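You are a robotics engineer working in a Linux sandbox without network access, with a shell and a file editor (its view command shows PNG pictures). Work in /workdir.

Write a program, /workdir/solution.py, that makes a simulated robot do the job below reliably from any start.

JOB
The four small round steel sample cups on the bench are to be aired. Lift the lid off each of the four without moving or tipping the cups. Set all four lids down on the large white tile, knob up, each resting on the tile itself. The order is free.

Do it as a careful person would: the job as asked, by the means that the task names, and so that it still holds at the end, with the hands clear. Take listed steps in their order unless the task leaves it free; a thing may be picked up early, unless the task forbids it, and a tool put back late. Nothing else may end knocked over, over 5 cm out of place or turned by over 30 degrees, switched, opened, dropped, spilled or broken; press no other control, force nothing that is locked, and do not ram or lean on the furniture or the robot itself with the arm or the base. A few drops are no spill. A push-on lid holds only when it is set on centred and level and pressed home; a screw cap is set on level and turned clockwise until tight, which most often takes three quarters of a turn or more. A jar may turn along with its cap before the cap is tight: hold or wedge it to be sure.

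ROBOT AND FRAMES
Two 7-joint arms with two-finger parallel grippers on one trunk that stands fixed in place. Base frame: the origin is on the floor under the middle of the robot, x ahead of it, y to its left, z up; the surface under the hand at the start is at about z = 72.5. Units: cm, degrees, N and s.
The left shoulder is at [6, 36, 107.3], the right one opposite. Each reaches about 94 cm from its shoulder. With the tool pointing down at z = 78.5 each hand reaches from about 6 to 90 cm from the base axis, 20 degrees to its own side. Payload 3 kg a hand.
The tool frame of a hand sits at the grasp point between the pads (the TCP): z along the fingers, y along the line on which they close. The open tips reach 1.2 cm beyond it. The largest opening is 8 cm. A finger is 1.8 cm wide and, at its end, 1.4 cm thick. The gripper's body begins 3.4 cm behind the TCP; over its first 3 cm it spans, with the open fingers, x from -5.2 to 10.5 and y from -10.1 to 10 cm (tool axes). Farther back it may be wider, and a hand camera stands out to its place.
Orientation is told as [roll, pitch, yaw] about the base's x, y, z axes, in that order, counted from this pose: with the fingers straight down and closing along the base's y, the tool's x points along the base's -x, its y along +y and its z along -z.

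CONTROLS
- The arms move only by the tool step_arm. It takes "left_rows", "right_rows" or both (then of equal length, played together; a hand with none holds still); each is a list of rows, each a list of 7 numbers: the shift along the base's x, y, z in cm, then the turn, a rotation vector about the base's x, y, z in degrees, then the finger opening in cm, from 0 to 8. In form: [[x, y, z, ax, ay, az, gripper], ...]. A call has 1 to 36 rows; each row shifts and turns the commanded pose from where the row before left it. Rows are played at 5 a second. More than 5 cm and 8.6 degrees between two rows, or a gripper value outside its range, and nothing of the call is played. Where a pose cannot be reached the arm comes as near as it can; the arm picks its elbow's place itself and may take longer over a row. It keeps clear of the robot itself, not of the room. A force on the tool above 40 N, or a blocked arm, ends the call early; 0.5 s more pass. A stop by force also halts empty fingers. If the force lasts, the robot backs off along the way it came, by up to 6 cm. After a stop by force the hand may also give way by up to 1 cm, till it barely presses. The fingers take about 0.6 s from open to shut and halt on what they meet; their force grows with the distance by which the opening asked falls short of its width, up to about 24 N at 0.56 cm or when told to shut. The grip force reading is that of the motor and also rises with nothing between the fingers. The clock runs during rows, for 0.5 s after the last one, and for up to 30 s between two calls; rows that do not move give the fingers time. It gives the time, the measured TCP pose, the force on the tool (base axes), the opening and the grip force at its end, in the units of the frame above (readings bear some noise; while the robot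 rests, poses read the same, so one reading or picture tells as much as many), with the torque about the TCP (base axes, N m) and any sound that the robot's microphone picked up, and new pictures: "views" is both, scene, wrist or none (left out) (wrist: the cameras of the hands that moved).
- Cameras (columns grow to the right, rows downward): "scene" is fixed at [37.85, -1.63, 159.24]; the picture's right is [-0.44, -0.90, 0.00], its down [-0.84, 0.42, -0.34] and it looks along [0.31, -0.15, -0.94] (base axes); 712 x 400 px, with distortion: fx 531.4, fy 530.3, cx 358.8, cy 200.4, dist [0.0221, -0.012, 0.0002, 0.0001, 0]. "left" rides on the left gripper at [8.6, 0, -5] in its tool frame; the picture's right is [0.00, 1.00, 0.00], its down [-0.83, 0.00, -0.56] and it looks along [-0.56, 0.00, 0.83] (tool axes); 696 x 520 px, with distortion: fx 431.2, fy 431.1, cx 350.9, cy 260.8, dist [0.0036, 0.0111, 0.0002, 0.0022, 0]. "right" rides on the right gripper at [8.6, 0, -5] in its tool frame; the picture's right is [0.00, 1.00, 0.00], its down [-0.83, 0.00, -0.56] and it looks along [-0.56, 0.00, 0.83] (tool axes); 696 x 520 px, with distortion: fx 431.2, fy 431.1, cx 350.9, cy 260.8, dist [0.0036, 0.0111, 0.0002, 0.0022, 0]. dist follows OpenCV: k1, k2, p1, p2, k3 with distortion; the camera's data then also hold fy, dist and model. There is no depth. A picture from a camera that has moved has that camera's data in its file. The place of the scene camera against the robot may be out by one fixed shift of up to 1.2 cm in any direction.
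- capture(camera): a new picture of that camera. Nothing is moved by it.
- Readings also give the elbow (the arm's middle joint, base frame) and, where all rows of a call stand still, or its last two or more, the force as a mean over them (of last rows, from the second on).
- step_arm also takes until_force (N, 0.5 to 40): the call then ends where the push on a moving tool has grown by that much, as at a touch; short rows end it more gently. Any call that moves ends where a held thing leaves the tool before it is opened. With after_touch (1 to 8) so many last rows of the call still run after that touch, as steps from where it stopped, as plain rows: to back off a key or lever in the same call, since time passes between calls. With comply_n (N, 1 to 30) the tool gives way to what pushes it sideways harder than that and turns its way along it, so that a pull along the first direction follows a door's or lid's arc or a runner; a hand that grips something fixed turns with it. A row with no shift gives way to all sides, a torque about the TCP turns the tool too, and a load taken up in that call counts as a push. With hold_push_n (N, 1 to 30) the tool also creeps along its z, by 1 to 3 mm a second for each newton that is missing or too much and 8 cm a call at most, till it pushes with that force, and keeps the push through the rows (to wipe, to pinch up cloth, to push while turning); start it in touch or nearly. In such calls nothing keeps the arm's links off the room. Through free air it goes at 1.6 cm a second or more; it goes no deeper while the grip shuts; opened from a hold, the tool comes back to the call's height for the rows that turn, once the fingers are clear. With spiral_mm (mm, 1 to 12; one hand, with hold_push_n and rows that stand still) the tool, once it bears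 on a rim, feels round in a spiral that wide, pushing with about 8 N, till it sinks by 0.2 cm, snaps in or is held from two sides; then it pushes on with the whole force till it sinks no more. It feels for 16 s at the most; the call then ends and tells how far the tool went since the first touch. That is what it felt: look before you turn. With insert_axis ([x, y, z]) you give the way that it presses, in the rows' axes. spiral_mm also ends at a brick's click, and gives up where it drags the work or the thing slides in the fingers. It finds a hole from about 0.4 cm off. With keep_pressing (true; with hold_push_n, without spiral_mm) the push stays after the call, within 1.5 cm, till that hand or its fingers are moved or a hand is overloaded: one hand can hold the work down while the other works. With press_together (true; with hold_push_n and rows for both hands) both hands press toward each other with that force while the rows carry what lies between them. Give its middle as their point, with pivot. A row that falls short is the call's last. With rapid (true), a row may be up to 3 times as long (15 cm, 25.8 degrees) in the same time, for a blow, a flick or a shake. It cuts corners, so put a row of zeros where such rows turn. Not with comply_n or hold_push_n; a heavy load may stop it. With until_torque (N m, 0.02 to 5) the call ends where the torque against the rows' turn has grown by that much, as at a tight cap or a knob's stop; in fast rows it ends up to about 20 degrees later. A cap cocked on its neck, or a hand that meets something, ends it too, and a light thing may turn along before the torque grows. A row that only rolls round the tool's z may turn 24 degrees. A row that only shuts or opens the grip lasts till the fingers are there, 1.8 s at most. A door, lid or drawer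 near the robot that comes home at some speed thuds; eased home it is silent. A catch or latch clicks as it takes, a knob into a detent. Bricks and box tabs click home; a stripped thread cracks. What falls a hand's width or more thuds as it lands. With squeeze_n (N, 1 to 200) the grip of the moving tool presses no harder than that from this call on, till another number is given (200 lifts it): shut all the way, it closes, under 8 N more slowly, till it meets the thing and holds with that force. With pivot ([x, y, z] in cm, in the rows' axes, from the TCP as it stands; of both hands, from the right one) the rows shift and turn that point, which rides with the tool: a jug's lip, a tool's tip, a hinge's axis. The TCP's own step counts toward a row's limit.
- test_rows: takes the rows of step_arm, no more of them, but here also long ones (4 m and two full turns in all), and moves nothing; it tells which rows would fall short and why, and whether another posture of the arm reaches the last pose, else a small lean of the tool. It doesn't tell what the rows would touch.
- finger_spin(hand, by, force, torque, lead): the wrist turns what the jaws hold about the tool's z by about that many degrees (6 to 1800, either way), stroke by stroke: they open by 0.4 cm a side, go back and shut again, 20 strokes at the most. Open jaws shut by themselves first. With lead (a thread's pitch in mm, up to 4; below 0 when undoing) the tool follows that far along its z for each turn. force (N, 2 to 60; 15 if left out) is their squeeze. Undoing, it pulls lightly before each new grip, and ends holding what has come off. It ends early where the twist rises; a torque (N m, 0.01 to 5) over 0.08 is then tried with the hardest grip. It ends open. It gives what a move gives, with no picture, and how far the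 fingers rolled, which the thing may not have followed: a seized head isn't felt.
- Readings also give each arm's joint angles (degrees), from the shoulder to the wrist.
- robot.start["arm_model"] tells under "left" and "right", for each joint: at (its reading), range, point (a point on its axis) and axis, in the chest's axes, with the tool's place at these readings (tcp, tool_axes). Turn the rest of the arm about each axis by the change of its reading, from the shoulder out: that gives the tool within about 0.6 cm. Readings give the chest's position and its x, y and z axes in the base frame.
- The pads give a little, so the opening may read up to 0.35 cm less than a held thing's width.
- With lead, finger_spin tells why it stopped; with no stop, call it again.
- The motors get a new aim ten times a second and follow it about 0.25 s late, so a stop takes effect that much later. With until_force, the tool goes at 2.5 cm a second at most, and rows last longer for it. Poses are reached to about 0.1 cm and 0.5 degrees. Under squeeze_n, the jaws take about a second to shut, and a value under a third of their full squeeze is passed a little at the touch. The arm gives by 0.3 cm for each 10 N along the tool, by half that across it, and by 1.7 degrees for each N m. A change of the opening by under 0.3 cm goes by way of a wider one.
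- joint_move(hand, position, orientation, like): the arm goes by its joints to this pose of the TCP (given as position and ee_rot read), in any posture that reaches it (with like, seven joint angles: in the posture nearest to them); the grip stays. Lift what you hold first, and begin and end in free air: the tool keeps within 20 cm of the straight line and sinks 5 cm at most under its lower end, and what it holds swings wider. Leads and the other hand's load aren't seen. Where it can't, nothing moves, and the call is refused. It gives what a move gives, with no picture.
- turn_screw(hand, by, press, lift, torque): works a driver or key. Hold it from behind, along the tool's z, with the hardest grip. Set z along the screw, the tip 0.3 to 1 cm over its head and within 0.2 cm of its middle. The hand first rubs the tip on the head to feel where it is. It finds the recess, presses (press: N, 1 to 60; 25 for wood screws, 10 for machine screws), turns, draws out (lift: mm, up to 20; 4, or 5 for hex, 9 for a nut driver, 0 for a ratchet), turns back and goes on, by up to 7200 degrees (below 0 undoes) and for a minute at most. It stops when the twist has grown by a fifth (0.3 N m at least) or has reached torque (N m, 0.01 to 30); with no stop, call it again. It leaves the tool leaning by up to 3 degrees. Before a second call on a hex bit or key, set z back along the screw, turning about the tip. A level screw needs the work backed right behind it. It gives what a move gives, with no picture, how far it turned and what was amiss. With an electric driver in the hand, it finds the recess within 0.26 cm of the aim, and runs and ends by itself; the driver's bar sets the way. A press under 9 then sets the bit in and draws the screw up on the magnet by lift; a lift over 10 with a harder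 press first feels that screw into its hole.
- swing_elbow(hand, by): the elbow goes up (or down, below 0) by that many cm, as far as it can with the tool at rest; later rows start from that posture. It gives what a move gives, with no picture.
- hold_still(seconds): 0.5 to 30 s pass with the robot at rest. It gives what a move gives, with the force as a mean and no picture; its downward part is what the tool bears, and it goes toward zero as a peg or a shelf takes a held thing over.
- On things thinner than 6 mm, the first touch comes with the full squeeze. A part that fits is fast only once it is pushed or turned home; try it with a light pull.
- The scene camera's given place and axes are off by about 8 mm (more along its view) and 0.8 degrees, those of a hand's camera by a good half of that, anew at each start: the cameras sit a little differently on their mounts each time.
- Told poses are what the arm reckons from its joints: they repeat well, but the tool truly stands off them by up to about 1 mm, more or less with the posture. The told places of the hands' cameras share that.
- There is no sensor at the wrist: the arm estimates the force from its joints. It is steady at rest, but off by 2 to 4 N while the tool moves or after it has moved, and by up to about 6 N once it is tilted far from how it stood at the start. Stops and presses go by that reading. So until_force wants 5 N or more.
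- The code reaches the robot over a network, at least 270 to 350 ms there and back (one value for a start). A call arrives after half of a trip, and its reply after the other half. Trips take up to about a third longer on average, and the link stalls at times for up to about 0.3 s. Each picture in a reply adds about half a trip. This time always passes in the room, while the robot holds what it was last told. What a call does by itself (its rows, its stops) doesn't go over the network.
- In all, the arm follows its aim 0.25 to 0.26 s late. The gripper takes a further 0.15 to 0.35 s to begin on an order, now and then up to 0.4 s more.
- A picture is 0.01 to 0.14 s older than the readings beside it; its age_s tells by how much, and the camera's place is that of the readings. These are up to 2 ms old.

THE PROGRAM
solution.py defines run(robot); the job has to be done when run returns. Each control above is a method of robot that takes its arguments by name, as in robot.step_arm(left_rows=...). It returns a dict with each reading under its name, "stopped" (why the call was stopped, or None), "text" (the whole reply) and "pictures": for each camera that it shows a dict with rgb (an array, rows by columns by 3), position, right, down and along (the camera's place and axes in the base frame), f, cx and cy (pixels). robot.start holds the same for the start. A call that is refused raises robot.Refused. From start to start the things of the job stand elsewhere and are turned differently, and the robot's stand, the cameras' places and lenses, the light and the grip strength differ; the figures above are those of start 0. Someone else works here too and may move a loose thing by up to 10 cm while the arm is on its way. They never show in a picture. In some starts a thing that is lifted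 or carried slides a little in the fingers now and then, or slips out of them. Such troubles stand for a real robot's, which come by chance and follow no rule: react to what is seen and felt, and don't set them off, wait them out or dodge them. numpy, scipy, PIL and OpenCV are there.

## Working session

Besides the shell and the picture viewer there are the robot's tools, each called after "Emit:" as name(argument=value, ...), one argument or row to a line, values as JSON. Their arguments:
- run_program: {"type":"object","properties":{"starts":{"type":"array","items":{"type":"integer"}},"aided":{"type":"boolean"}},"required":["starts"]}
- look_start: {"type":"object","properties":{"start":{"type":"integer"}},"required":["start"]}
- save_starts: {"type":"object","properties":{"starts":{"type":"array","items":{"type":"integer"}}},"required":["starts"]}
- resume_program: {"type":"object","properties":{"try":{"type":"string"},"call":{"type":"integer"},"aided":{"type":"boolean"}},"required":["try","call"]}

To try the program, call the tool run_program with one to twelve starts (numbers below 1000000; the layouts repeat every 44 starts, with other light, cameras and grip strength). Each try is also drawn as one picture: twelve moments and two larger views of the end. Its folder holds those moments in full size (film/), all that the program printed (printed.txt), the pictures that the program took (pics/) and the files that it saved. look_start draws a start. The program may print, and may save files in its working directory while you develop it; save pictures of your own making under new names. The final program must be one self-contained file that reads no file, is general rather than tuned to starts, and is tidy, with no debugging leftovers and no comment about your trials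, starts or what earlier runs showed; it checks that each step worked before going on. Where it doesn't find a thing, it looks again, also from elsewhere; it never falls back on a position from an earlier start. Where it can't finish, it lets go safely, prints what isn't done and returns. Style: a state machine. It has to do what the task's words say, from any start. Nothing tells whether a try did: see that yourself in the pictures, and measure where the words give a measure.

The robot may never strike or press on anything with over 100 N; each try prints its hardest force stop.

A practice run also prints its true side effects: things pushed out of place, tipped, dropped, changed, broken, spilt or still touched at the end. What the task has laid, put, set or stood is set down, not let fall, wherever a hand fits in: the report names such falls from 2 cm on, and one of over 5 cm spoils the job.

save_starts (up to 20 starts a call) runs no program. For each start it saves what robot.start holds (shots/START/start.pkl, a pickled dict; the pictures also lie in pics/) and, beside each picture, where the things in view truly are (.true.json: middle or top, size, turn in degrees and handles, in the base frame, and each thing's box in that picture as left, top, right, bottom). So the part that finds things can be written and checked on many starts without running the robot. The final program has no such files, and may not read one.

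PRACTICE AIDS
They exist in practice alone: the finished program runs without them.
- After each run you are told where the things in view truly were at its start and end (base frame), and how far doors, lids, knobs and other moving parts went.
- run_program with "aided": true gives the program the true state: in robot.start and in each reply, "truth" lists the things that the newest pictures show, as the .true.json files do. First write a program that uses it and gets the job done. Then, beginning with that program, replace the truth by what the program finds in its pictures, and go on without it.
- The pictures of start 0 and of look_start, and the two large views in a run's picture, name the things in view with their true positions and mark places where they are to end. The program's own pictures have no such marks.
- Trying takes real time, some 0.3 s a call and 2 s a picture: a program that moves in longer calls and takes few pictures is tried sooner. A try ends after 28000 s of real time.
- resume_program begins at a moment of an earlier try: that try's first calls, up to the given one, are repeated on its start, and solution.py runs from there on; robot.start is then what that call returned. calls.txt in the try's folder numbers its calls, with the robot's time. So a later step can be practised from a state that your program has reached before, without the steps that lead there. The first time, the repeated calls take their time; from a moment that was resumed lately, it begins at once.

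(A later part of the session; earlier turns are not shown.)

Emit:
run_program(
  starts=[136,140,141,142,144,145,146,148,150,151,152,153],
)

```text
start 136: the program ran to its end; ended at 121 s after 65 calls; force stops 0; side effects: none; picture: runs/020_start136/film.png
truly, at the start (base frame, cm): domed cup lid middle [70.8, 2.8, 77.6], turned -90.0 degrees; large white tile middle [56.1, -23.9, 72.8], turned 95.0 degrees; domed cup lid middle [70.9, -4.2, 77.6], turned -67.0 degrees; domed cup lid middle [71.4, -17.9, 77.6], turned -21.0 degrees; flat cup lid middle [71.5, -31.3, 77.6], turned 25.0 degrees; amber rubber tube middle [54.1, 60.7, 72.9]; black vial cap middle [62.1, 45.9, 77.0], turned -90.0 degrees; glass sample vial middle [62.1, 45.9, 75.0], turned -90.0 degrees; black vial cap middle [61.0, 41.7, 77.0], turned -50.0 degrees; glass sample vial middle [61.0, 41.7, 75.0], turned -50.0 degrees; steel sample cup middle [71.5, -31.3, 74.6], turned 25.0 degrees; colorimeter middle [85.2, 55.8, 92.5], turned -96.0 degrees; carton lid middle [86.9, 59.1, 88.1], turned to -0.0 degrees (shut 0.0, open 92.0); bath mains switch middle [74.9, -21.4, 81.3], turned to 0.0 degrees (shut 0.0, open 90.0); steel sample cup middle [71.4, -17.9, 74.6], turned -21.0 degrees; white instrument carton middle [86.9, 59.1, 80.2], turned -90.0 degrees
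truly, at the end (base frame, cm): domed cup lid middle [52.4, -15.8, 74.3], turned -90.0 degrees; large white tile middle [56.1, -23.9, 72.8], turned 95.0 degrees; domed cup lid middle [57.9, -20.9, 74.3], turned -67.0 degrees; domed cup lid middle [53.4, -26.9, 74.3], turned -21.0 degrees; flat cup lid middle [58.9, -32.1, 74.3], turned 25.0 degrees; bath mains switch middle [74.9, -21.4, 81.3], turned to 0.0 degrees (shut 0.0, open 90.0); knobbed hole cap middle [85.2, -24.5, 95.6], turned -89.0 degrees; wide steel ring middle [85.2, -24.5, 95.0], turned -89.0 degrees; narrow steel ring middle [85.2, -24.5, 95.0], turned -89.0 degrees; bath temperature dial middle [74.5, -8.5, 81.3], turned to 0.0 degrees (shut 0.0, open 260.0); steel sample cup middle [71.4, -17.9, 74.6], turned -21.0 degrees; steel sample cup middle [71.5, -31.3, 74.6], turned 25.0 degrees; knobbed hole cap middle [85.0, -13.2, 95.6], turned -89.0 degrees; wide steel ring middle [85.0, -13.2, 95.0], turned -89.0 degrees; narrow steel ring middle [85.0, -13.2, 95.0], turned -89.0 degrees; amber rubber tube middle [54.1, 60.7, 72.9]
truly, parts that move: carton lid turns from 0 (shut) to 92 (open) degrees: -0 at the start, -0 to -0 on the way, -0 at the end; bath mains switch turns from 0 (shut) to 90 (open) degrees: 0 at the start, 0 to 0 on the way, 0 at the end; bath temperature dial turns from 0 (shut) to 260 (open) degrees: 0 at the start, 0 to 0 on the way, 0 at the end; vial box lid turns from 0 (shut) to 160 (open) degrees: -0 at the start, -0 to -0 on the way, -0 at the end; pipette plunger slides from 0 (shut) to 12 (open) mm: -0 at the start, -0 to -0 on the way, -0 at the end
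Done: all four lids rest on the tile, knob up.

start 140: the program ran to its end; ended at 125 s after 67 calls; force stops 0; side effects: none; picture: runs/020_start140/film.png
truly, at the start (base frame, cm): domed cup lid middle [55.8, 22.8, 77.6], turned -90.0 degrees; large white tile middle [41.0, 3.1, 72.8], turned -102.0 degrees; domed cup lid middle [55.9, 15.8, 77.6], turned -67.0 degrees; domed cup lid middle [56.4, 2.1, 77.6], turned -21.0 degrees; flat cup lid middle [56.5, -11.3, 77.6], turned 25.0 degrees; bath mains switch middle [59.9, -1.4, 81.3], turned to 0.0 degrees (shut 0.0, open 90.0); steel sample cup middle [56.5, -11.3, 74.6], turned 25.0 degrees; narrow steel ring middle [70.2, -4.5, 95.0], turned -89.0 degrees; wide steel ring middle [70.2, -4.5, 95.0], turned -89.0 degrees; knobbed hole cap middle [70.2, -4.5, 95.6], turned -89.0 degrees; knobbed hole cap middle [69.8, 18.2, 95.6], turned -89.0 degrees; wide steel ring middle [69.8, 18.2, 95.0], turned -89.0 degrees; narrow steel ring middle [69.8, 18.2, 95.0], turned -89.0 degrees; steel sample cup middle [56.4, 2.1, 74.6], turned -21.0 degrees; pipette plunger middle [57.8, 31.5, 73.8], slid to -0.0 (shut 0.0, open 1.2); pipette middle [69.6, 33.8, 73.3], turned 15.0 degrees
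truly, at the end (base frame, cm): domed cup lid middle [39.8, 11.8, 74.3], turned -90.0 degrees; large white tile middle [41.0, 3.1, 72.8], turned -102.0 degrees; domed cup lid middle [43.7, 5.3, 74.3], turned -67.0 degrees; domed cup lid middle [37.6, 0.9, 74.3], turned -21.0 degrees; flat cup lid middle [41.4, -5.7, 74.3], turned 25.0 degrees; bath mains switch middle [59.9, -1.4, 81.3], turned to 0.0 degrees (shut 0.0, open 90.0); bath temperature dial middle [59.5, 11.5, 81.3], turned to 0.0 degrees (shut 0.0, open 260.0); knobbed hole cap middle [70.0, 6.8, 95.6], turned -89.0 degrees; wide steel ring middle [70.0, 6.8, 95.0], turned -89.0 degrees; narrow steel ring middle [70.0, 6.8, 95.0], turned -89.0 degrees; napkin pack middle [51.9, -52.7, 77.6], turned -81.0 degrees; steel sample cup middle [56.4, 2.1, 74.6], turned -21.0 degrees; knobbed hole cap middle [70.2, -4.5, 95.6], turned -89.0 degrees; wide steel ring middle [70.2, -4.5, 95.0], turned -89.0 degrees; narrow steel ring middle [70.2, -4.5, 95.0], turned -89.0 degrees; black vial cap middle [72.8, -0.4, 100.3], turned -60.0 degrees
truly, parts that move: bath mains switch turns from 0 (shut) to 90 (open) degrees: 0 at the start, 0 to 0 on the way, 0 at the end; pipette plunger slides from 0 (shut) to 12 (open) mm: -0 at the start, -0 to -0 on the way, -0 at the end; bath temperature dial turns from 0 (shut) to 260 (open) degrees: 0 at the start, 0 to 0 on the way, 0 at the end; hot plate dial turns from 0 (shut) to 270 (open) degrees: 0 at the start, 0 to 0 on the way, 0 at the end
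Done: all four lids rest on the tile, knob up.

start 141: the program ran to its end; ended at 136 s after 68 calls; force stops 0; side effects: none; picture: runs/020_start141/film.png
truly, at the start (base frame, cm): domed cup lid middle [70.8, 7.8, 77.6], turned -90.0 degrees; large white tile middle [52.2, -29.7, 72.8], turned 88.0 degrees; domed cup lid middle [70.9, 0.8, 77.6], turned -67.0 degrees; domed cup lid middle [71.4, -12.9, 77.6], turned -21.0 degrees; flat cup lid middle [71.5, -26.3, 77.6], turned 25.0 degrees; amber rubber tube middle [64.8, 22.1, 72.9]; pipette plunger middle [72.8, 16.5, 73.8], slid to -0.0 (shut 0.0, open 1.2); steel sample cup middle [70.8, 7.8, 74.6], turned -90.0 degrees; bagged buffer salt bottle middle [75.3, 32.2, 75.8], turned -88.0 degrees; narrow steel ring middle [84.8, 3.2, 95.0], turned -89.0 degrees; wide steel ring middle [84.8, 3.2, 95.0], turned -89.0 degrees; knobbed hole cap middle [84.8, 3.2, 95.6], turned -89.0 degrees; pipette middle [84.6, 18.8, 73.3], turned 15.0 degrees; bath temperature dial middle [74.5, -3.5, 81.3], turned to 0.0 degrees (shut 0.0, open 260.0); steel sample cup middle [70.9, 0.8, 74.6], turned -67.0 degrees; white carrier bag middle [91.8, 28.8, 81.4]
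truly, at the end (base frame, cm): domed cup lid middle [49.8, -21.2, 74.3], turned -90.0 degrees; large white tile middle [52.2, -29.7, 72.8], turned 88.0 degrees; domed cup lid middle [54.6, -26.8, 74.3], turned -67.0 degrees; domed cup lid middle [49.4, -32.3, 74.3], turned -22.0 degrees; flat cup lid middle [54.1, -38.1, 74.3], turned 25.0 degrees; bath mains switch middle [74.9, -16.4, 81.3], turned to 0.0 degrees (shut 0.0, open 90.0); steel sample cup middle [71.5, -26.3, 74.6], turned 25.0 degrees; knobbed hole cap middle [85.2, -19.5, 95.6], turned -89.0 degrees; wide steel ring middle [85.2, -19.5, 95.0], turned -89.0 degrees; narrow steel ring middle [85.2, -19.5, 95.0], turned -89.0 degrees; steel sample cup middle [71.4, -12.9, 74.6], turned -21.0 degrees; black vial cap middle [87.8, -15.4, 100.3], turned -60.0 degrees; bath temperature dial middle [74.5, -3.5, 81.3], turned to 0.0 degrees (shut 0.0, open 260.0); knobbed hole cap middle [85.0, -8.2, 95.6], turned -89.0 degrees; wide steel ring middle [85.0, -8.2, 95.0], turned -89.0 degrees; narrow steel ring middle [85.0, -8.2, 95.0], turned -89.0 degrees
truly, parts that move: pipette plunger slides from 0 (shut) to 12 (open) mm: -0 at the start, -0 to -0 on the way, -0 at the end; bath temperature dial turns from 0 (shut) to 260 (open) degrees: 0 at the start, 0 to 0 on the way, 0 at the end; bath mains switch turns from 0 (shut) to 90 (open) degrees: 0 at the start, 0 to 0 on the way, 0 at the end; hot plate dial turns from 0 (shut) to 270 (open) degrees: 0 at the start, 0 to 0 on the way, 0 at the end
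Done: all four lids rest on the tile, knob up.

start 142: the program ran to its end; ended at 128 s after 68 calls; force stops 0; side effects: none; picture: runs/020_start142/film.png
truly, at the start (base frame, cm): domed cup lid middle [70.8, 7.8, 77.6], turned -90.0 degrees; large white tile middle [58.3, -22.3, 72.8], turned 92.0 degrees; domed cup lid middle [70.9, 0.8, 77.6], turned -67.0 degrees; domed cup lid middle [71.4, -12.9, 77.6], turned -21.0 degrees; flat cup lid middle [71.5, -26.3, 77.6], turned 25.0 degrees; knobbed hole cap middle [84.8, 3.2, 95.6], turned -89.0 degrees; wide steel ring middle [84.8, 3.2, 95.0], turned -89.0 degrees; narrow steel ring middle [84.8, 3.2, 95.0], turned -89.0 degrees; bath temperature dial middle [74.5, -3.5, 81.3], turned to 0.0 degrees (shut 0.0, open 260.0); steel sample cup middle [70.8, 7.8, 74.6], turned -90.0 degrees; pipette plunger middle [72.8, 16.5, 73.8], slid to -0.0 (shut 0.0, open 1.2); steel sample cup middle [70.9, 0.8, 74.6], turned -67.0 degrees; amber rubber tube middle [64.8, 22.1, 72.9]; steel sample cup middle [71.5, -26.3, 74.6], turned 25.0 degrees; knobbed hole cap middle [85.0, -8.2, 95.6], turned -89.0 degrees; wide steel ring middle [85.0, -8.2, 95.0], turned -89.0 degrees
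truly, at the end (base frame, cm): domed cup lid middle [55.4, -14.2, 74.3], turned -90.0 degrees; large white tile middle [58.3, -22.3, 72.8], turned 92.0 degrees; domed cup lid middle [60.4, -19.7, 74.3], turned -67.0 degrees; domed cup lid middle [55.7, -25.4, 74.3], turned -22.0 degrees; flat cup lid middle [60.8, -30.8, 74.3], turned 25.0 degrees; bath mains switch middle [74.9, -16.4, 81.3], turned to 0.0 degrees (shut 0.0, open 90.0); knobbed hole cap middle [85.2, -19.5, 95.6], turned -89.0 degrees; wide steel ring middle [85.2, -19.5, 95.0], turned -89.0 degrees; narrow steel ring middle [85.2, -19.5, 95.0], turned -89.0 degrees; steel sample cup middle [71.5, -26.3, 74.6], turned 25.0 degrees; knobbed hole cap middle [85.0, -8.2, 95.6], turned -89.0 degrees; wide steel ring middle [85.0, -8.2, 95.0], turned -89.0 degrees; narrow steel ring middle [85.0, -8.2, 95.0], turned -89.0 degrees; steel sample cup middle [71.4, -12.9, 74.6], turned -21.0 degrees; bath temperature dial middle [74.5, -3.5, 81.3], turned to 0.0 degrees (shut 0.0, open 260.0); black vial cap middle [89.8, -11.9, 100.3], turned -90.0 degrees
truly, parts that move: bath temperature dial turns from 0 (shut) to 260 (open) degrees: 0 at the start, 0 to 0 on the way, 0 at the end; pipette plunger slides from 0 (shut) to 12 (open) mm: -0 at the start, -0 to -0 on the way, -0 at the end; bath mains switch turns from 0 (shut) to 90 (open) degrees: 0 at the start, 0 to 0 on the way, 0 at the end; hot plate dial turns from 0 (shut) to 270 (open) degrees: 0 at the start, 0 to 0 on the way, 0 at the end
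Done: all four lids rest on the tile, knob up.

start 144: the program ran to its end; ended at 123 s after 65 calls; force stops 0; side effects: none; picture: runs/020_start144/film.png
truly, at the start (base frame, cm): domed cup lid middle [75.8, 2.8, 77.6], turned -90.0 degrees; large white tile middle [63.1, -10.4, 72.8], turned 87.0 degrees; domed cup lid middle [75.9, -4.2, 77.6], turned -67.0 degrees; domed cup lid middle [76.4, -17.9, 77.6], turned -21.0 degrees; flat cup lid middle [76.5, -31.3, 77.6], turned 25.0 degrees; amber rubber tube middle [69.8, 17.1, 72.9]; pipette plunger middle [77.8, 11.5, 73.8], slid to -0.0 (shut 0.0, open 1.2); black vial cap middle [66.0, 41.7, 77.0], turned -50.0 degrees; steel sample cup middle [75.8, 2.8, 74.6], turned -90.0 degrees; glass sample vial middle [66.0, 41.7, 75.0], turned -50.0 degrees; bagged buffer salt bottle middle [80.3, 27.2, 75.8], turned -88.0 degrees; bath mains switch middle [79.9, -21.4, 81.3], turned to 0.0 degrees (shut 0.0, open 90.0); steel sample cup middle [75.9, -4.2, 74.6], turned -67.0 degrees; steel sample cup middle [76.5, -31.3, 74.6], turned 25.0 degrees; glass sample vial middle [67.1, 45.9, 75.0], turned -90.0 degrees; steel sample cup middle [76.4, -17.9, 74.6], turned -21.0 degrees
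truly, at the end (base frame, cm): domed cup lid middle [65.5, -7.7, 74.3], turned -90.0 degrees; large white tile middle [63.1, -10.4, 72.8], turned 87.0 degrees; domed cup lid middle [60.9, -1.9, 74.3], turned -67.0 degrees; domed cup lid middle [60.3, -13.1, 74.3], turned -21.0 degrees; flat cup lid middle [64.9, -19.0, 74.3], turned 25.0 degrees; bath temperature dial middle [79.5, -8.5, 81.3], turned to 0.0 degrees (shut 0.0, open 260.0); bath mains switch middle [79.9, -21.4, 81.3], turned to 0.0 degrees (shut 0.0, open 90.0); knobbed hole cap middle [90.0, -13.2, 95.6], turned -89.0 degrees; wide steel ring middle [90.0, -13.2, 95.0], turned -89.0 degrees; narrow steel ring middle [90.0, -13.2, 95.0], turned -89.0 degrees; knobbed hole cap middle [89.8, -1.8, 95.6], turned -89.0 degrees; wide steel ring middle [89.8, -1.8, 95.0], turned -89.0 degrees; narrow steel ring middle [89.8, -1.8, 95.0], turned -89.0 degrees; steel sample cup middle [75.9, -4.2, 74.6], turned -67.0 degrees; steel sample cup middle [76.4, -17.9, 74.6], turned -21.0 degrees; knobbed hole cap middle [90.2, -24.5, 95.6], turned -89.0 degrees
truly, parts that move: pipette plunger slides from 0 (shut) to 12 (open) mm: -0 at the start, -0 to -0 on the way, -0 at the end; bath mains switch turns from 0 (shut) to 90 (open) degrees: 0 at the start, 0 to 0 on the way, 0 at the end; bath temperature dial turns from 0 (shut) to 260 (open) degrees: 0 at the start, 0 to 0 on the way, 0 at the end
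Done: all four lids rest on the tile, knob up.

start 145: the program ran to its end; ended at 120 s after 67 calls; force stops 0; side effects: none; picture: runs/020_start145/film.png
truly, at the start (base frame, cm): domed cup lid middle [75.8, 2.8, 77.6], turned -90.0 degrees; large white tile middle [58.9, -23.3, 72.8], turned 82.0 degrees; domed cup lid middle [75.9, -4.2, 77.6], turned -67.0 degrees; domed cup lid middle [76.4, -17.9, 77.6], turned -21.0 degrees; flat cup lid middle [76.5, -31.3, 77.6], turned 25.0 degrees; amber rubber tube middle [59.1, 60.7, 72.9]; steel sample cup middle [76.5, -31.3, 74.6], turned 25.0 degrees; bath mains switch middle [79.9, -21.4, 81.3], turned to 0.0 degrees (shut 0.0, open 90.0); black vial cap middle [67.1, 45.9, 77.0], turned -90.0 degrees; steel sample cup middle [76.4, -17.9, 74.6], turned -21.0 degrees; knobbed hole cap middle [90.2, -24.5, 95.6], turned -89.0 degrees; wide steel ring middle [90.2, -24.5, 95.0], turned -89.0 degrees; narrow steel ring middle [90.2, -24.5, 95.0], turned -89.0 degrees; black vial cap middle [66.0, 41.7, 77.0], turned -50.0 degrees; glass sample vial middle [67.1, 45.9, 75.0], turned -90.0 degrees; glass sample vial middle [66.0, 41.7, 75.0], turned -50.0 degrees
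truly, at the end (base frame, cm): domed cup lid middle [57.5, -14.7, 74.3], turned -90.0 degrees; large white tile middle [58.9, -23.3, 72.8], turned 82.0 degrees; domed cup lid middle [61.5, -21.0, 74.3], turned -67.0 degrees; domed cup lid middle [55.9, -25.8, 74.3], turned -21.0 degrees; flat cup lid middle [60.1, -32.0, 74.3], turned 25.0 degrees; bath mains switch middle [79.9, -21.4, 81.3], turned to 0.0 degrees (shut 0.0, open 90.0); bath temperature dial middle [79.5, -8.5, 81.3], turned to 0.0 degrees (shut 0.0, open 260.0); knobbed hole cap middle [90.2, -24.5, 95.6], turned -89.0 degrees; wide steel ring middle [90.2, -24.5, 95.0], turned -89.0 degrees; narrow steel ring middle [90.2, -24.5, 95.0], turned -89.0 degrees; steel sample cup middle [76.4, -17.9, 74.6], turned -21.0 degrees; steel sample cup middle [76.5, -31.3, 74.6], turned 25.0 degrees; knobbed hole cap middle [90.0, -13.2, 95.6], turned -89.0 degrees; wide steel ring middle [90.0, -13.2, 95.0], turned -89.0 degrees; narrow steel ring middle [90.0, -13.2, 95.0], turned -89.0 degrees; black vial cap middle [92.8, -20.4, 100.3], turned -60.0 degrees
truly, parts that move: bath mains switch turns from 0 (shut) to 90 (open) degrees: 0 at the start, 0 to 0 on the way, 0 at the end; bath temperature dial turns from 0 (shut) to 260 (open) degrees: 0 at the start, 0 to 0 on the way, 0 at the end; pipette plunger slides from 0 (shut) to 12 (open) mm: -0 at the start, -0 to -0 on the way, -0 at the end
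Done: all four lids rest on the tile, knob up.

start 146: the program ran to its end; ended at 127 s after 66 calls; force stops 0; side effects: none; picture: runs/020_start146/film.png
truly, at the start (base frame, cm): domed cup lid middle [75.8, 12.8, 77.6], turned -90.0 degrees; large white tile middle [59.2, -9.2, 72.8], turned -70.0 degrees; domed cup lid middle [75.9, 5.8, 77.6], turned -67.0 degrees; domed cup lid middle [76.4, -7.9, 77.6], turned -21.0 degrees; flat cup lid middle [76.5, -21.3, 77.6], turned 25.0 degrees; amber rubber tube middle [69.8, 27.1, 72.9]; steel sample cup middle [75.8, 12.8, 74.6], turned -90.0 degrees; pipette plunger middle [77.8, 21.5, 73.8], slid to -0.0 (shut 0.0, open 1.2); steel sample cup middle [76.5, -21.3, 74.6], turned 25.0 degrees; steel sample cup middle [75.9, 5.8, 74.6], turned -67.0 degrees; black vial cap middle [66.0, 51.7, 77.0], turned -50.0 degrees; glass sample vial middle [66.0, 51.7, 75.0], turned -50.0 degrees; bath mains switch middle [79.9, -11.4, 81.3], turned to 0.0 degrees (shut 0.0, open 90.0); bath temperature dial middle [79.5, 1.5, 81.3], turned to 0.0 degrees (shut 0.0, open 260.0); bagged buffer salt bottle middle [80.3, 37.2, 75.8], turned -88.0 degrees; black vial cap middle [67.1, 55.9, 77.0], turned -90.0 degrees
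truly, at the end (base frame, cm): domed cup lid middle [60.7, -5.9, 74.3], turned -90.0 degrees; large white tile middle [59.2, -9.2, 72.8], turned -70.0 degrees; domed cup lid middle [64.3, -16.1, 74.3], turned -67.0 degrees; domed cup lid middle [53.9, -2.1, 74.3], turned -21.0 degrees; flat cup lid middle [57.7, -12.7, 74.3], turned 25.0 degrees; bath mains switch middle [79.9, -11.4, 81.3], turned to 0.0 degrees (shut 0.0, open 90.0); bath temperature dial middle [79.5, 1.5, 81.3], turned to 0.0 degrees (shut 0.0, open 260.0); steel sample cup middle [76.4, -7.9, 74.6], turned -21.0 degrees; knobbed hole cap middle [90.2, -14.5, 95.6], turned -89.0 degrees; knobbed hole cap middle [90.0, -3.2, 95.6], turned -89.0 degrees; wide steel ring middle [90.2, -14.5, 95.0], turned -89.0 degrees; narrow steel ring middle [90.2, -14.5, 95.0], turned -89.0 degrees; wide steel ring middle [90.0, -3.2, 95.0], turned -89.0 degrees; narrow steel ring middle [90.0, -3.2, 95.0], turned -89.0 degrees; steel sample cup middle [76.5, -21.3, 74.6], turned 25.0 degrees; steel sample cup middle [75.9, 5.8, 74.6], turned -67.0 degrees
truly, parts that move: pipette plunger slides from 0 (shut) to 12 (open) mm: -0 at the start, -0 to -0 on the way, -0 at the end; bath mains switch turns from 0 (shut) to 90 (open) degrees: 0 at the start, 0 to 0 on the way, 0 at the end; bath temperature dial turns from 0 (shut) to 260 (open) degrees: 0 at the start, 0 to 0 on the way, 0 at the end
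Done: all four lids rest on the tile, knob up.

start 148: the program ran to its end; ended at 132 s after 68 calls; force stops 0; side effects: none; picture: runs/020_start148/film.png
truly, at the start (base frame, cm): domed cup lid middle [70.8, 17.8, 77.6], turned -90.0 degrees; large white tile middle [55.6, -14.0, 72.8], turned -109.0 degrees; domed cup lid middle [70.9, 10.8, 77.6], turned -67.0 degrees; domed cup lid middle [71.4, -2.9, 77.6], turned -21.0 degrees; flat cup lid middle [71.5, -16.3, 77.6], turned 25.0 degrees; steel sample cup middle [70.8, 17.8, 74.6], turned -90.0 degrees; amber rubber tube middle [64.8, 32.1, 72.9]; bath temperature dial middle [74.5, 6.5, 81.3], turned to 0.0 degrees (shut 0.0, open 260.0); knobbed hole cap middle [84.8, 13.2, 95.6], turned -89.0 degrees; wide steel ring middle [84.8, 13.2, 95.0], turned -89.0 degrees; narrow steel ring middle [84.8, 13.2, 95.0], turned -89.0 degrees; pipette plunger middle [72.8, 26.5, 73.8], slid to -0.0 (shut 0.0, open 1.2); steel sample cup middle [70.9, 10.8, 74.6], turned -67.0 degrees; steel sample cup middle [71.5, -16.3, 74.6], turned 25.0 degrees; knobbed hole cap middle [85.0, 1.8, 95.6], turned -89.0 degrees; wide steel ring middle [85.0, 1.8, 95.0], turned -89.0 degrees
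truly, at the end (base frame, cm): domed cup lid middle [55.7, -4.9, 74.3], turned -90.0 degrees; large white tile middle [55.6, -14.0, 72.8], turned -109.0 degrees; domed cup lid middle [58.7, -11.9, 74.3], turned -67.0 degrees; domed cup lid middle [52.2, -15.6, 74.3], turned -21.0 degrees; flat cup lid middle [55.2, -22.4, 74.3], turned 25.0 degrees; bath mains switch middle [74.9, -6.4, 81.3], turned to 0.0 degrees (shut 0.0, open 90.0); knobbed hole cap middle [85.2, -9.5, 95.6], turned -89.0 degrees; wide steel ring middle [85.2, -9.5, 95.0], turned -89.0 degrees; narrow steel ring middle [85.2, -9.5, 95.0], turned -89.0 degrees; steel sample cup middle [71.5, -16.3, 74.6], turned 25.0 degrees; steel sample cup middle [71.4, -2.9, 74.6], turned -21.0 degrees; bath temperature dial middle [74.5, 6.5, 81.3], turned to 0.0 degrees (shut 0.0, open 260.0); knobbed hole cap middle [85.0, 1.8, 95.6], turned -89.0 degrees; wide steel ring middle [85.0, 1.8, 95.0], turned -89.0 degrees; narrow steel ring middle [85.0, 1.8, 95.0], turned -89.0 degrees; vial box lid middle [90.7, -4.9, 106.8], turned to -0.0 degrees (shut 0.0, open 160.0)
truly, parts that move: bath temperature dial turns from 0 (shut) to 260 (open) degrees: 0 at the start, 0 to 0 on the way, 0 at the end; pipette plunger slides from 0 (shut) to 12 (open) mm: -0 at the start, -0 to -0 on the way, -0 at the end; bath mains switch turns from 0 (shut) to 90 (open) degrees: 0 at the start, 0 to 0 on the way, 0 at the end; vial box lid turns from 0 (shut) to 160 (open) degrees: -0 at the start, -0 to -0 on the way, -0 at the end
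Done: all four lids rest on the tile, knob up.

start 150: the program ran to its end; ended at 123 s after 65 calls; force stops 0; side effects: none; picture: runs/020_start150/film.png
truly, at the start (base frame, cm): domed cup lid middle [70.8, 7.8, 77.6], turned -90.0 degrees; large white tile middle [52.7, -3.9, 72.8], turned -81.0 degrees; domed cup lid middle [70.9, 0.8, 77.6], turned -67.0 degrees; domed cup lid middle [71.4, -12.9, 77.6], turned -21.0 degrees; flat cup lid middle [71.5, -26.3, 77.6], turned 25.0 degrees; amber rubber tube middle [64.8, 22.1, 72.9]; pipette plunger middle [72.8, 16.5, 73.8], slid to -0.0 (shut 0.0, open 1.2); steel sample cup middle [70.8, 7.8, 74.6], turned -90.0 degrees; knobbed hole cap middle [84.8, 3.2, 95.6], turned -89.0 degrees; wide steel ring middle [84.8, 3.2, 95.0], turned -89.0 degrees; narrow steel ring middle [84.8, 3.2, 95.0], turned -89.0 degrees; bagged buffer salt bottle middle [75.3, 32.2, 75.8], turned -88.0 degrees; pipette middle [84.6, 18.8, 73.3], turned 15.0 degrees; bath temperature dial middle [74.5, -3.5, 81.3], turned to 0.0 degrees (shut 0.0, open 260.0); steel sample cup middle [70.9, 0.8, 74.6], turned -67.0 degrees; steel sample cup middle [71.5, -26.3, 74.6], turned 25.0 degrees
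truly, at the end (base frame, cm): domed cup lid middle [54.6, -0.5, 74.3], turned -90.0 degrees; large white tile middle [52.7, -3.9, 72.8], turned -81.0 degrees; domed cup lid middle [48.8, 4.1, 74.3], turned -67.0 degrees; domed cup lid middle [50.5, -7.0, 74.3], turned -21.0 degrees; flat cup lid middle [56.3, -11.5, 74.3], turned 25.0 degrees; bath temperature dial middle [74.5, -3.5, 81.3], turned to 0.0 degrees (shut 0.0, open 260.0); bath mains switch middle [74.9, -16.4, 81.3], turned to 0.0 degrees (shut 0.0, open 90.0); steel sample cup middle [70.9, 0.8, 74.6], turned -67.0 degrees; knobbed hole cap middle [85.0, -8.2, 95.6], turned -89.0 degrees; wide steel ring middle [85.0, -8.2, 95.0], turned -89.0 degrees; narrow steel ring middle [85.0, -8.2, 95.0], turned -89.0 degrees; knobbed hole cap middle [84.8, 3.2, 95.6], turned -89.0 degrees; wide steel ring middle [84.8, 3.2, 95.0], turned -89.0 degrees; narrow steel ring middle [84.8, 3.2, 95.0], turned -89.0 degrees; steel sample cup middle [71.4, -12.9, 74.6], turned -21.0 degrees; steel sample cup middle [70.8, 7.8, 74.6], turned -90.0 degrees
truly, parts that move: pipette plunger slides from 0 (shut) to 12 (open) mm: -0 at the start, -0 to -0 on the way, -0 at the end; bath temperature dial turns from 0 (shut) to 260 (open) degrees: 0 at the start, 0 to 0 on the way, 0 at the end; bath mains switch turns from 0 (shut) to 90 (open) degrees: 0 at the start, 0 to 0 on the way, 0 at the end
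Done: all four lids rest on the tile, knob up.

start 151: the program ran to its end; ended at 119 s after 65 calls; force stops 0; side effects: none; picture: runs/020_start151/film.png
truly, at the start (base frame, cm): domed cup lid middle [75.8, 2.8, 77.6], turned -90.0 degrees; large white tile middle [58.5, -12.5, 72.8], turned 90.0 degrees; domed cup lid middle [75.9, -4.2, 77.6], turned -67.0 degrees; domed cup lid middle [76.4, -17.9, 77.6], turned -21.0 degrees; flat cup lid middle [76.5, -31.3, 77.6], turned 25.0 degrees; amber rubber tube middle [69.8, 17.1, 72.9]; pipette plunger middle [77.8, 11.5, 73.8], slid to -0.0 (shut 0.0, open 1.2); knobbed hole cap middle [89.8, -1.8, 95.6], turned -89.0 degrees; wide steel ring middle [89.8, -1.8, 95.0], turned -89.0 degrees; narrow steel ring middle [89.8, -1.8, 95.0], turned -89.0 degrees; steel sample cup middle [75.8, 2.8, 74.6], turned -90.0 degrees; bagged buffer salt bottle middle [80.3, 27.2, 75.8], turned -88.0 degrees; pipette middle [89.6, 13.8, 73.3], turned 15.0 degrees; steel sample cup middle [76.5, -31.3, 74.6], turned 25.0 degrees; bath temperature dial middle [79.5, -8.5, 81.3], turned to 0.0 degrees (shut 0.0, open 260.0); steel sample cup middle [75.9, -4.2, 74.6], turned -67.0 degrees
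truly, at the end (base frame, cm): domed cup lid middle [60.9, -9.9, 74.3], turned -90.0 degrees; large white tile middle [58.5, -12.5, 72.8], turned 90.0 degrees; domed cup lid middle [55.9, -4.3, 74.3], turned -67.0 degrees; domed cup lid middle [55.9, -15.5, 74.3], turned -21.0 degrees; flat cup lid middle [60.9, -21.0, 74.3], turned 25.0 degrees; bath temperature dial middle [79.5, -8.5, 81.3], turned to 0.0 degrees (shut 0.0, open 260.0); bath mains switch middle [79.9, -21.4, 81.3], turned to 0.0 degrees (shut 0.0, open 90.0); knobbed hole cap middle [90.0, -13.2, 95.6], turned -89.0 degrees; wide steel ring middle [90.0, -13.2, 95.0], turned -89.0 degrees; narrow steel ring middle [90.0, -13.2, 95.0], turned -89.0 degrees; steel sample cup middle [76.4, -17.9, 74.6], turned -21.0 degrees; steel sample cup middle [75.9, -4.2, 74.6], turned -67.0 degrees; knobbed hole cap middle [89.8, -1.8, 95.6], turned -89.0 degrees; wide steel ring middle [89.8, -1.8, 95.0], turned -89.0 degrees; narrow steel ring middle [89.8, -1.8, 95.0], turned -89.0 degrees; knobbed hole cap middle [90.2, -24.5, 95.6], turned -89.0 degrees
truly, parts that move: pipette plunger slides from 0 (shut) to 12 (open) mm: -0 at the start, -0 to -0 on the way, -0 at the end; bath temperature dial turns from 0 (shut) to 260 (open) degrees: 0 at the start, 0 to 0 on the way, 0 at the end; bath mains switch turns from 0 (shut) to 90 (open) degrees: 0 at the start, 0 to 0 on the way, 0 at the end
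Done: all four lids rest on the tile, knob up.

start 152: the program ran to its end; ended at 118 s after 65 calls; force stops 0; side effects: none; picture: runs/020_start152/film.png
truly, at the start (base frame, cm): domed cup lid middle [70.8, 2.8, 77.6], turned -90.0 degrees; large white tile middle [56.2, -16.4, 72.8], turned 82.0 degrees; domed cup lid middle [70.9, -4.2, 77.6], turned -67.0 degrees; domed cup lid middle [71.4, -17.9, 77.6], turned -21.0 degrees; flat cup lid middle [71.5, -31.3, 77.6], turned 25.0 degrees; amber rubber tube middle [54.1, 60.7, 72.9]; steel sample cup middle [71.5, -31.3, 74.6], turned 25.0 degrees; black vial cap middle [62.1, 45.9, 77.0], turned -90.0 degrees; bath mains switch middle [74.9, -21.4, 81.3], turned to 0.0 degrees (shut 0.0, open 90.0); black vial cap middle [61.0, 41.7, 77.0], turned -50.0 degrees; glass sample vial middle [62.1, 45.9, 75.0], turned -90.0 degrees; steel sample cup middle [71.4, -17.9, 74.6], turned -21.0 degrees; glass sample vial middle [61.0, 41.7, 75.0], turned -50.0 degrees; bath temperature dial middle [74.5, -8.5, 81.3], turned to 0.0 degrees (shut 0.0, open 260.0); narrow steel ring middle [85.2, -24.5, 95.0], turned -89.0 degrees; wide steel ring middle [85.2, -24.5, 95.0], turned -89.0 degrees
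truly, at the end (base frame, cm): domed cup lid middle [54.8, -7.7, 74.3], turned -90.0 degrees; large white tile middle [56.2, -16.4, 72.8], turned 82.0 degrees; domed cup lid middle [59.1, -14.0, 74.3], turned -67.0 degrees; domed cup lid middle [53.3, -18.9, 74.3], turned -21.0 degrees; flat cup lid middle [57.5, -25.1, 74.3], turned 25.0 degrees; bath mains switch middle [74.9, -21.4, 81.3], turned to 0.0 degrees (shut 0.0, open 90.0); bath temperature dial middle [74.5, -8.5, 81.3], turned to 0.0 degrees (shut 0.0, open 260.0); knobbed hole cap middle [85.0, -13.2, 95.6], turned -89.0 degrees; wide steel ring middle [85.0, -13.2, 95.0], turned -89.0 degrees; narrow steel ring middle [85.0, -13.2, 95.0], turned -89.0 degrees; knobbed hole cap middle [85.2, -24.5, 95.6], turned -89.0 degrees; steel sample cup middle [71.4, -17.9, 74.6], turned -21.0 degrees; wide steel ring middle [85.2, -24.5, 95.0], turned -89.0 degrees; narrow steel ring middle [85.2, -24.5, 95.0], turned -89.0 degrees; knobbed hole cap middle [84.8, -1.8, 95.6], turned -89.0 degrees; steel sample cup middle [70.9, -4.2, 74.6], turned -67.0 degrees
truly, parts that move: bath mains switch turns from 0 (shut) to 90 (open) degrees: 0 at the start, 0 to 0 on the way, 0 at the end; bath temperature dial turns from 0 (shut) to 260 (open) degrees: 0 at the start, 0 to 0 on the way, 0 at the end; pipette plunger slides from 0 (shut) to 12 (open) mm: -0 at the start, -0 to -0 on the way, -0 at the end
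Done: all four lids rest on the tile, knob up.

start 153: the program ran to its end; ended at 145 s after 72 calls; force stops 0; side effects: none; picture: runs/020_start153/film.png
truly, at the start (base frame, cm): domed cup lid middle [70.8, 17.8, 77.6], turned -90.0 degrees; large white tile middle [51.1, -18.3, 72.8], turned -80.0 degrees; domed cup lid middle [70.9, 10.8, 77.6], turned -67.0 degrees; domed cup lid middle [71.4, -2.9, 77.6], turned -21.0 degrees; flat cup lid middle [71.5, -16.3, 77.6], turned 25.0 degrees; steel sample cup middle [71.5, -16.3, 74.6], turned 25.0 degrees; bath mains switch middle [74.9, -6.4, 81.3], turned to 0.0 degrees (shut 0.0, open 90.0); narrow steel ring middle [85.2, -9.5, 95.0], turned -89.0 degrees; wide steel ring middle [85.2, -9.5, 95.0], turned -89.0 degrees; knobbed hole cap middle [85.2, -9.5, 95.6], turned -89.0 degrees; bath temperature dial middle [74.5, 6.5, 81.3], turned to 0.0 degrees (shut 0.0, open 260.0); steel sample cup middle [70.8, 17.8, 74.6], turned -90.0 degrees; steel sample cup middle [71.4, -2.9, 74.6], turned -21.0 degrees; steel sample cup middle [70.9, 10.8, 74.6], turned -67.0 degrees; amber rubber tube middle [64.8, 32.1, 72.9]; napkin pack middle [66.9, -57.7, 77.6], turned -81.0 degrees
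truly, at the end (base frame, cm): domed cup lid middle [46.9, -10.7, 74.3], turned -90.0 degrees; large white tile middle [51.1, -18.3, 72.8], turned -80.0 degrees; domed cup lid middle [52.7, -15.1, 74.3], turned -67.0 degrees; domed cup lid middle [49.1, -21.6, 74.3], turned -21.0 degrees; flat cup lid middle [55.0, -26.2, 74.3], turned 25.0 degrees; steel sample cup middle [71.5, -16.3, 74.6], turned 25.0 degrees; bath mains switch middle [74.9, -6.4, 81.3], turned to 0.0 degrees (shut 0.0, open 90.0); knobbed hole cap middle [85.2, -9.5, 95.6], turned -89.0 degrees; wide steel ring middle [85.2, -9.5, 95.0], turned -89.0 degrees; narrow steel ring middle [85.2, -9.5, 95.0], turned -89.0 degrees
truly, parts that move: bath mains switch turns from 0 (shut) to 90 (open) degrees: 0 at the start, 0 to 0 on the way, 0 at the end; bath temperature dial turns from 0 (shut) to 260 (open) degrees: 0 at the start, 0 to 0 on the way, 0 at the end; pipette plunger slides from 0 (shut) to 12 (open) mm: -0 at the start, -0 to -0 on the way, -0 at the end; hot plate dial turns from 0 (shut) to 270 (open) degrees: 0 at the start, 0 to 0 on the way, 0 at the end
Done: all four lids rest on the tile, knob up.
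```

```bash
cd /workdir && cp solution.py dev/solution_v3.py && ls runs/020_start153 && cat > dev/chk.py <<'EOF'
import numpy as np,sys
# lines: start tx ty yaw  x y ×4
for l in sys.stdin:
    v=list(map(float,l.split()))
    if not v: continue
    a=np.radians(v[3]);A=np.array([[np.cos(a),np.sin(a)],[-np.sin(a),np.cos(a)]]);P=np.array(v[4:]).reshape(4,2)
    q=(P-v[1:3])@A.T; d=[np.linalg.norm(P[i]-P[j]) for i in range(4) for j in range(i)]
    print(int(v[0]),'rim to tile edge %.2f'%((np.array([12.5,6.5])-abs(q)).min()-3.2),'gap between rims %.2f'%(min(d)-6.4))
EOF
python dev/chk.py <<'EOF'
136 56.1 -23.9 95 52.4 -15.8 57.9 -20.9 53.4 -26.9 58.9 -32.1
140 41.0 3.1 -102 39.8 11.8 43.7 5.3 37.6 0.9 41.4 -5.7
141 52.2 -29.7 88 49.8 -21.2 54.6 -26.8 49.4 -32.3 54.1 -38.1
142 58.3 -22.3 92 55.4 -14.2 60.4 -19.7 55.7 -25.4 60.8 -30.8
144 63.1 -10.4 87 65.5 -7.7 60.9 -1.9 60.3 -13.1 64.9 -19.0
145 58.9 -23.3 82 57.5 -14.7 61.5 -21.0 55.9 -25.8 60.1 -32.0
146 59.2 -9.2 -70 60.7 -5.9 64.3 -16.1 53.9 -2.1 57.7 -12.7
148 55.6 -14.0 -109 55.7 -4.9 58.7 -11.9 52.2 -15.6 55.2 -22.4
150 52.7 -3.9 -81 54.6 -0.5 48.8 4.1 50.5 -7.0 56.3 -11.5
151 58.5 -12.5 90 60.9 -9.9 55.9 -4.3 55.9 -15.5 60.9 -21.0
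152 56.2 -16.4 82 54.8 -7.7 59.1 -14.0 53.3 -18.9 57.5 -25.1
153 51.1 -18.3 -80 46.9 -10.7 52.7 -15.1 49.1 -21.6 55.0 -26.2
EOF
```

```text
calls.txt
film
film.png
pics
printed.txt
solution.py
136 rim to tile edge 0.32 gap between rims 1.10
140 rim to tile edge 0.32 gap between rims 1.12
141 rim to tile edge 0.59 gap between rims 0.98
142 rim to tile edge 0.59 gap between rims 0.99
144 rim to tile edge 0.65 gap between rims 1.00
145 rim to tile edge 0.68 gap between rims 0.98
146 rim to tile edge 0.69 gap between rims 1.02
148 rim to tile edge 0.43 gap between rims 1.03
150 rim to tile edge 0.64 gap between rims 0.94
151 rim to tile edge 0.70 gap between rims 1.03
152 rim to tile edge 0.70 gap between rims 1.09
153 rim to tile edge 0.48 gap between rims 0.88
```

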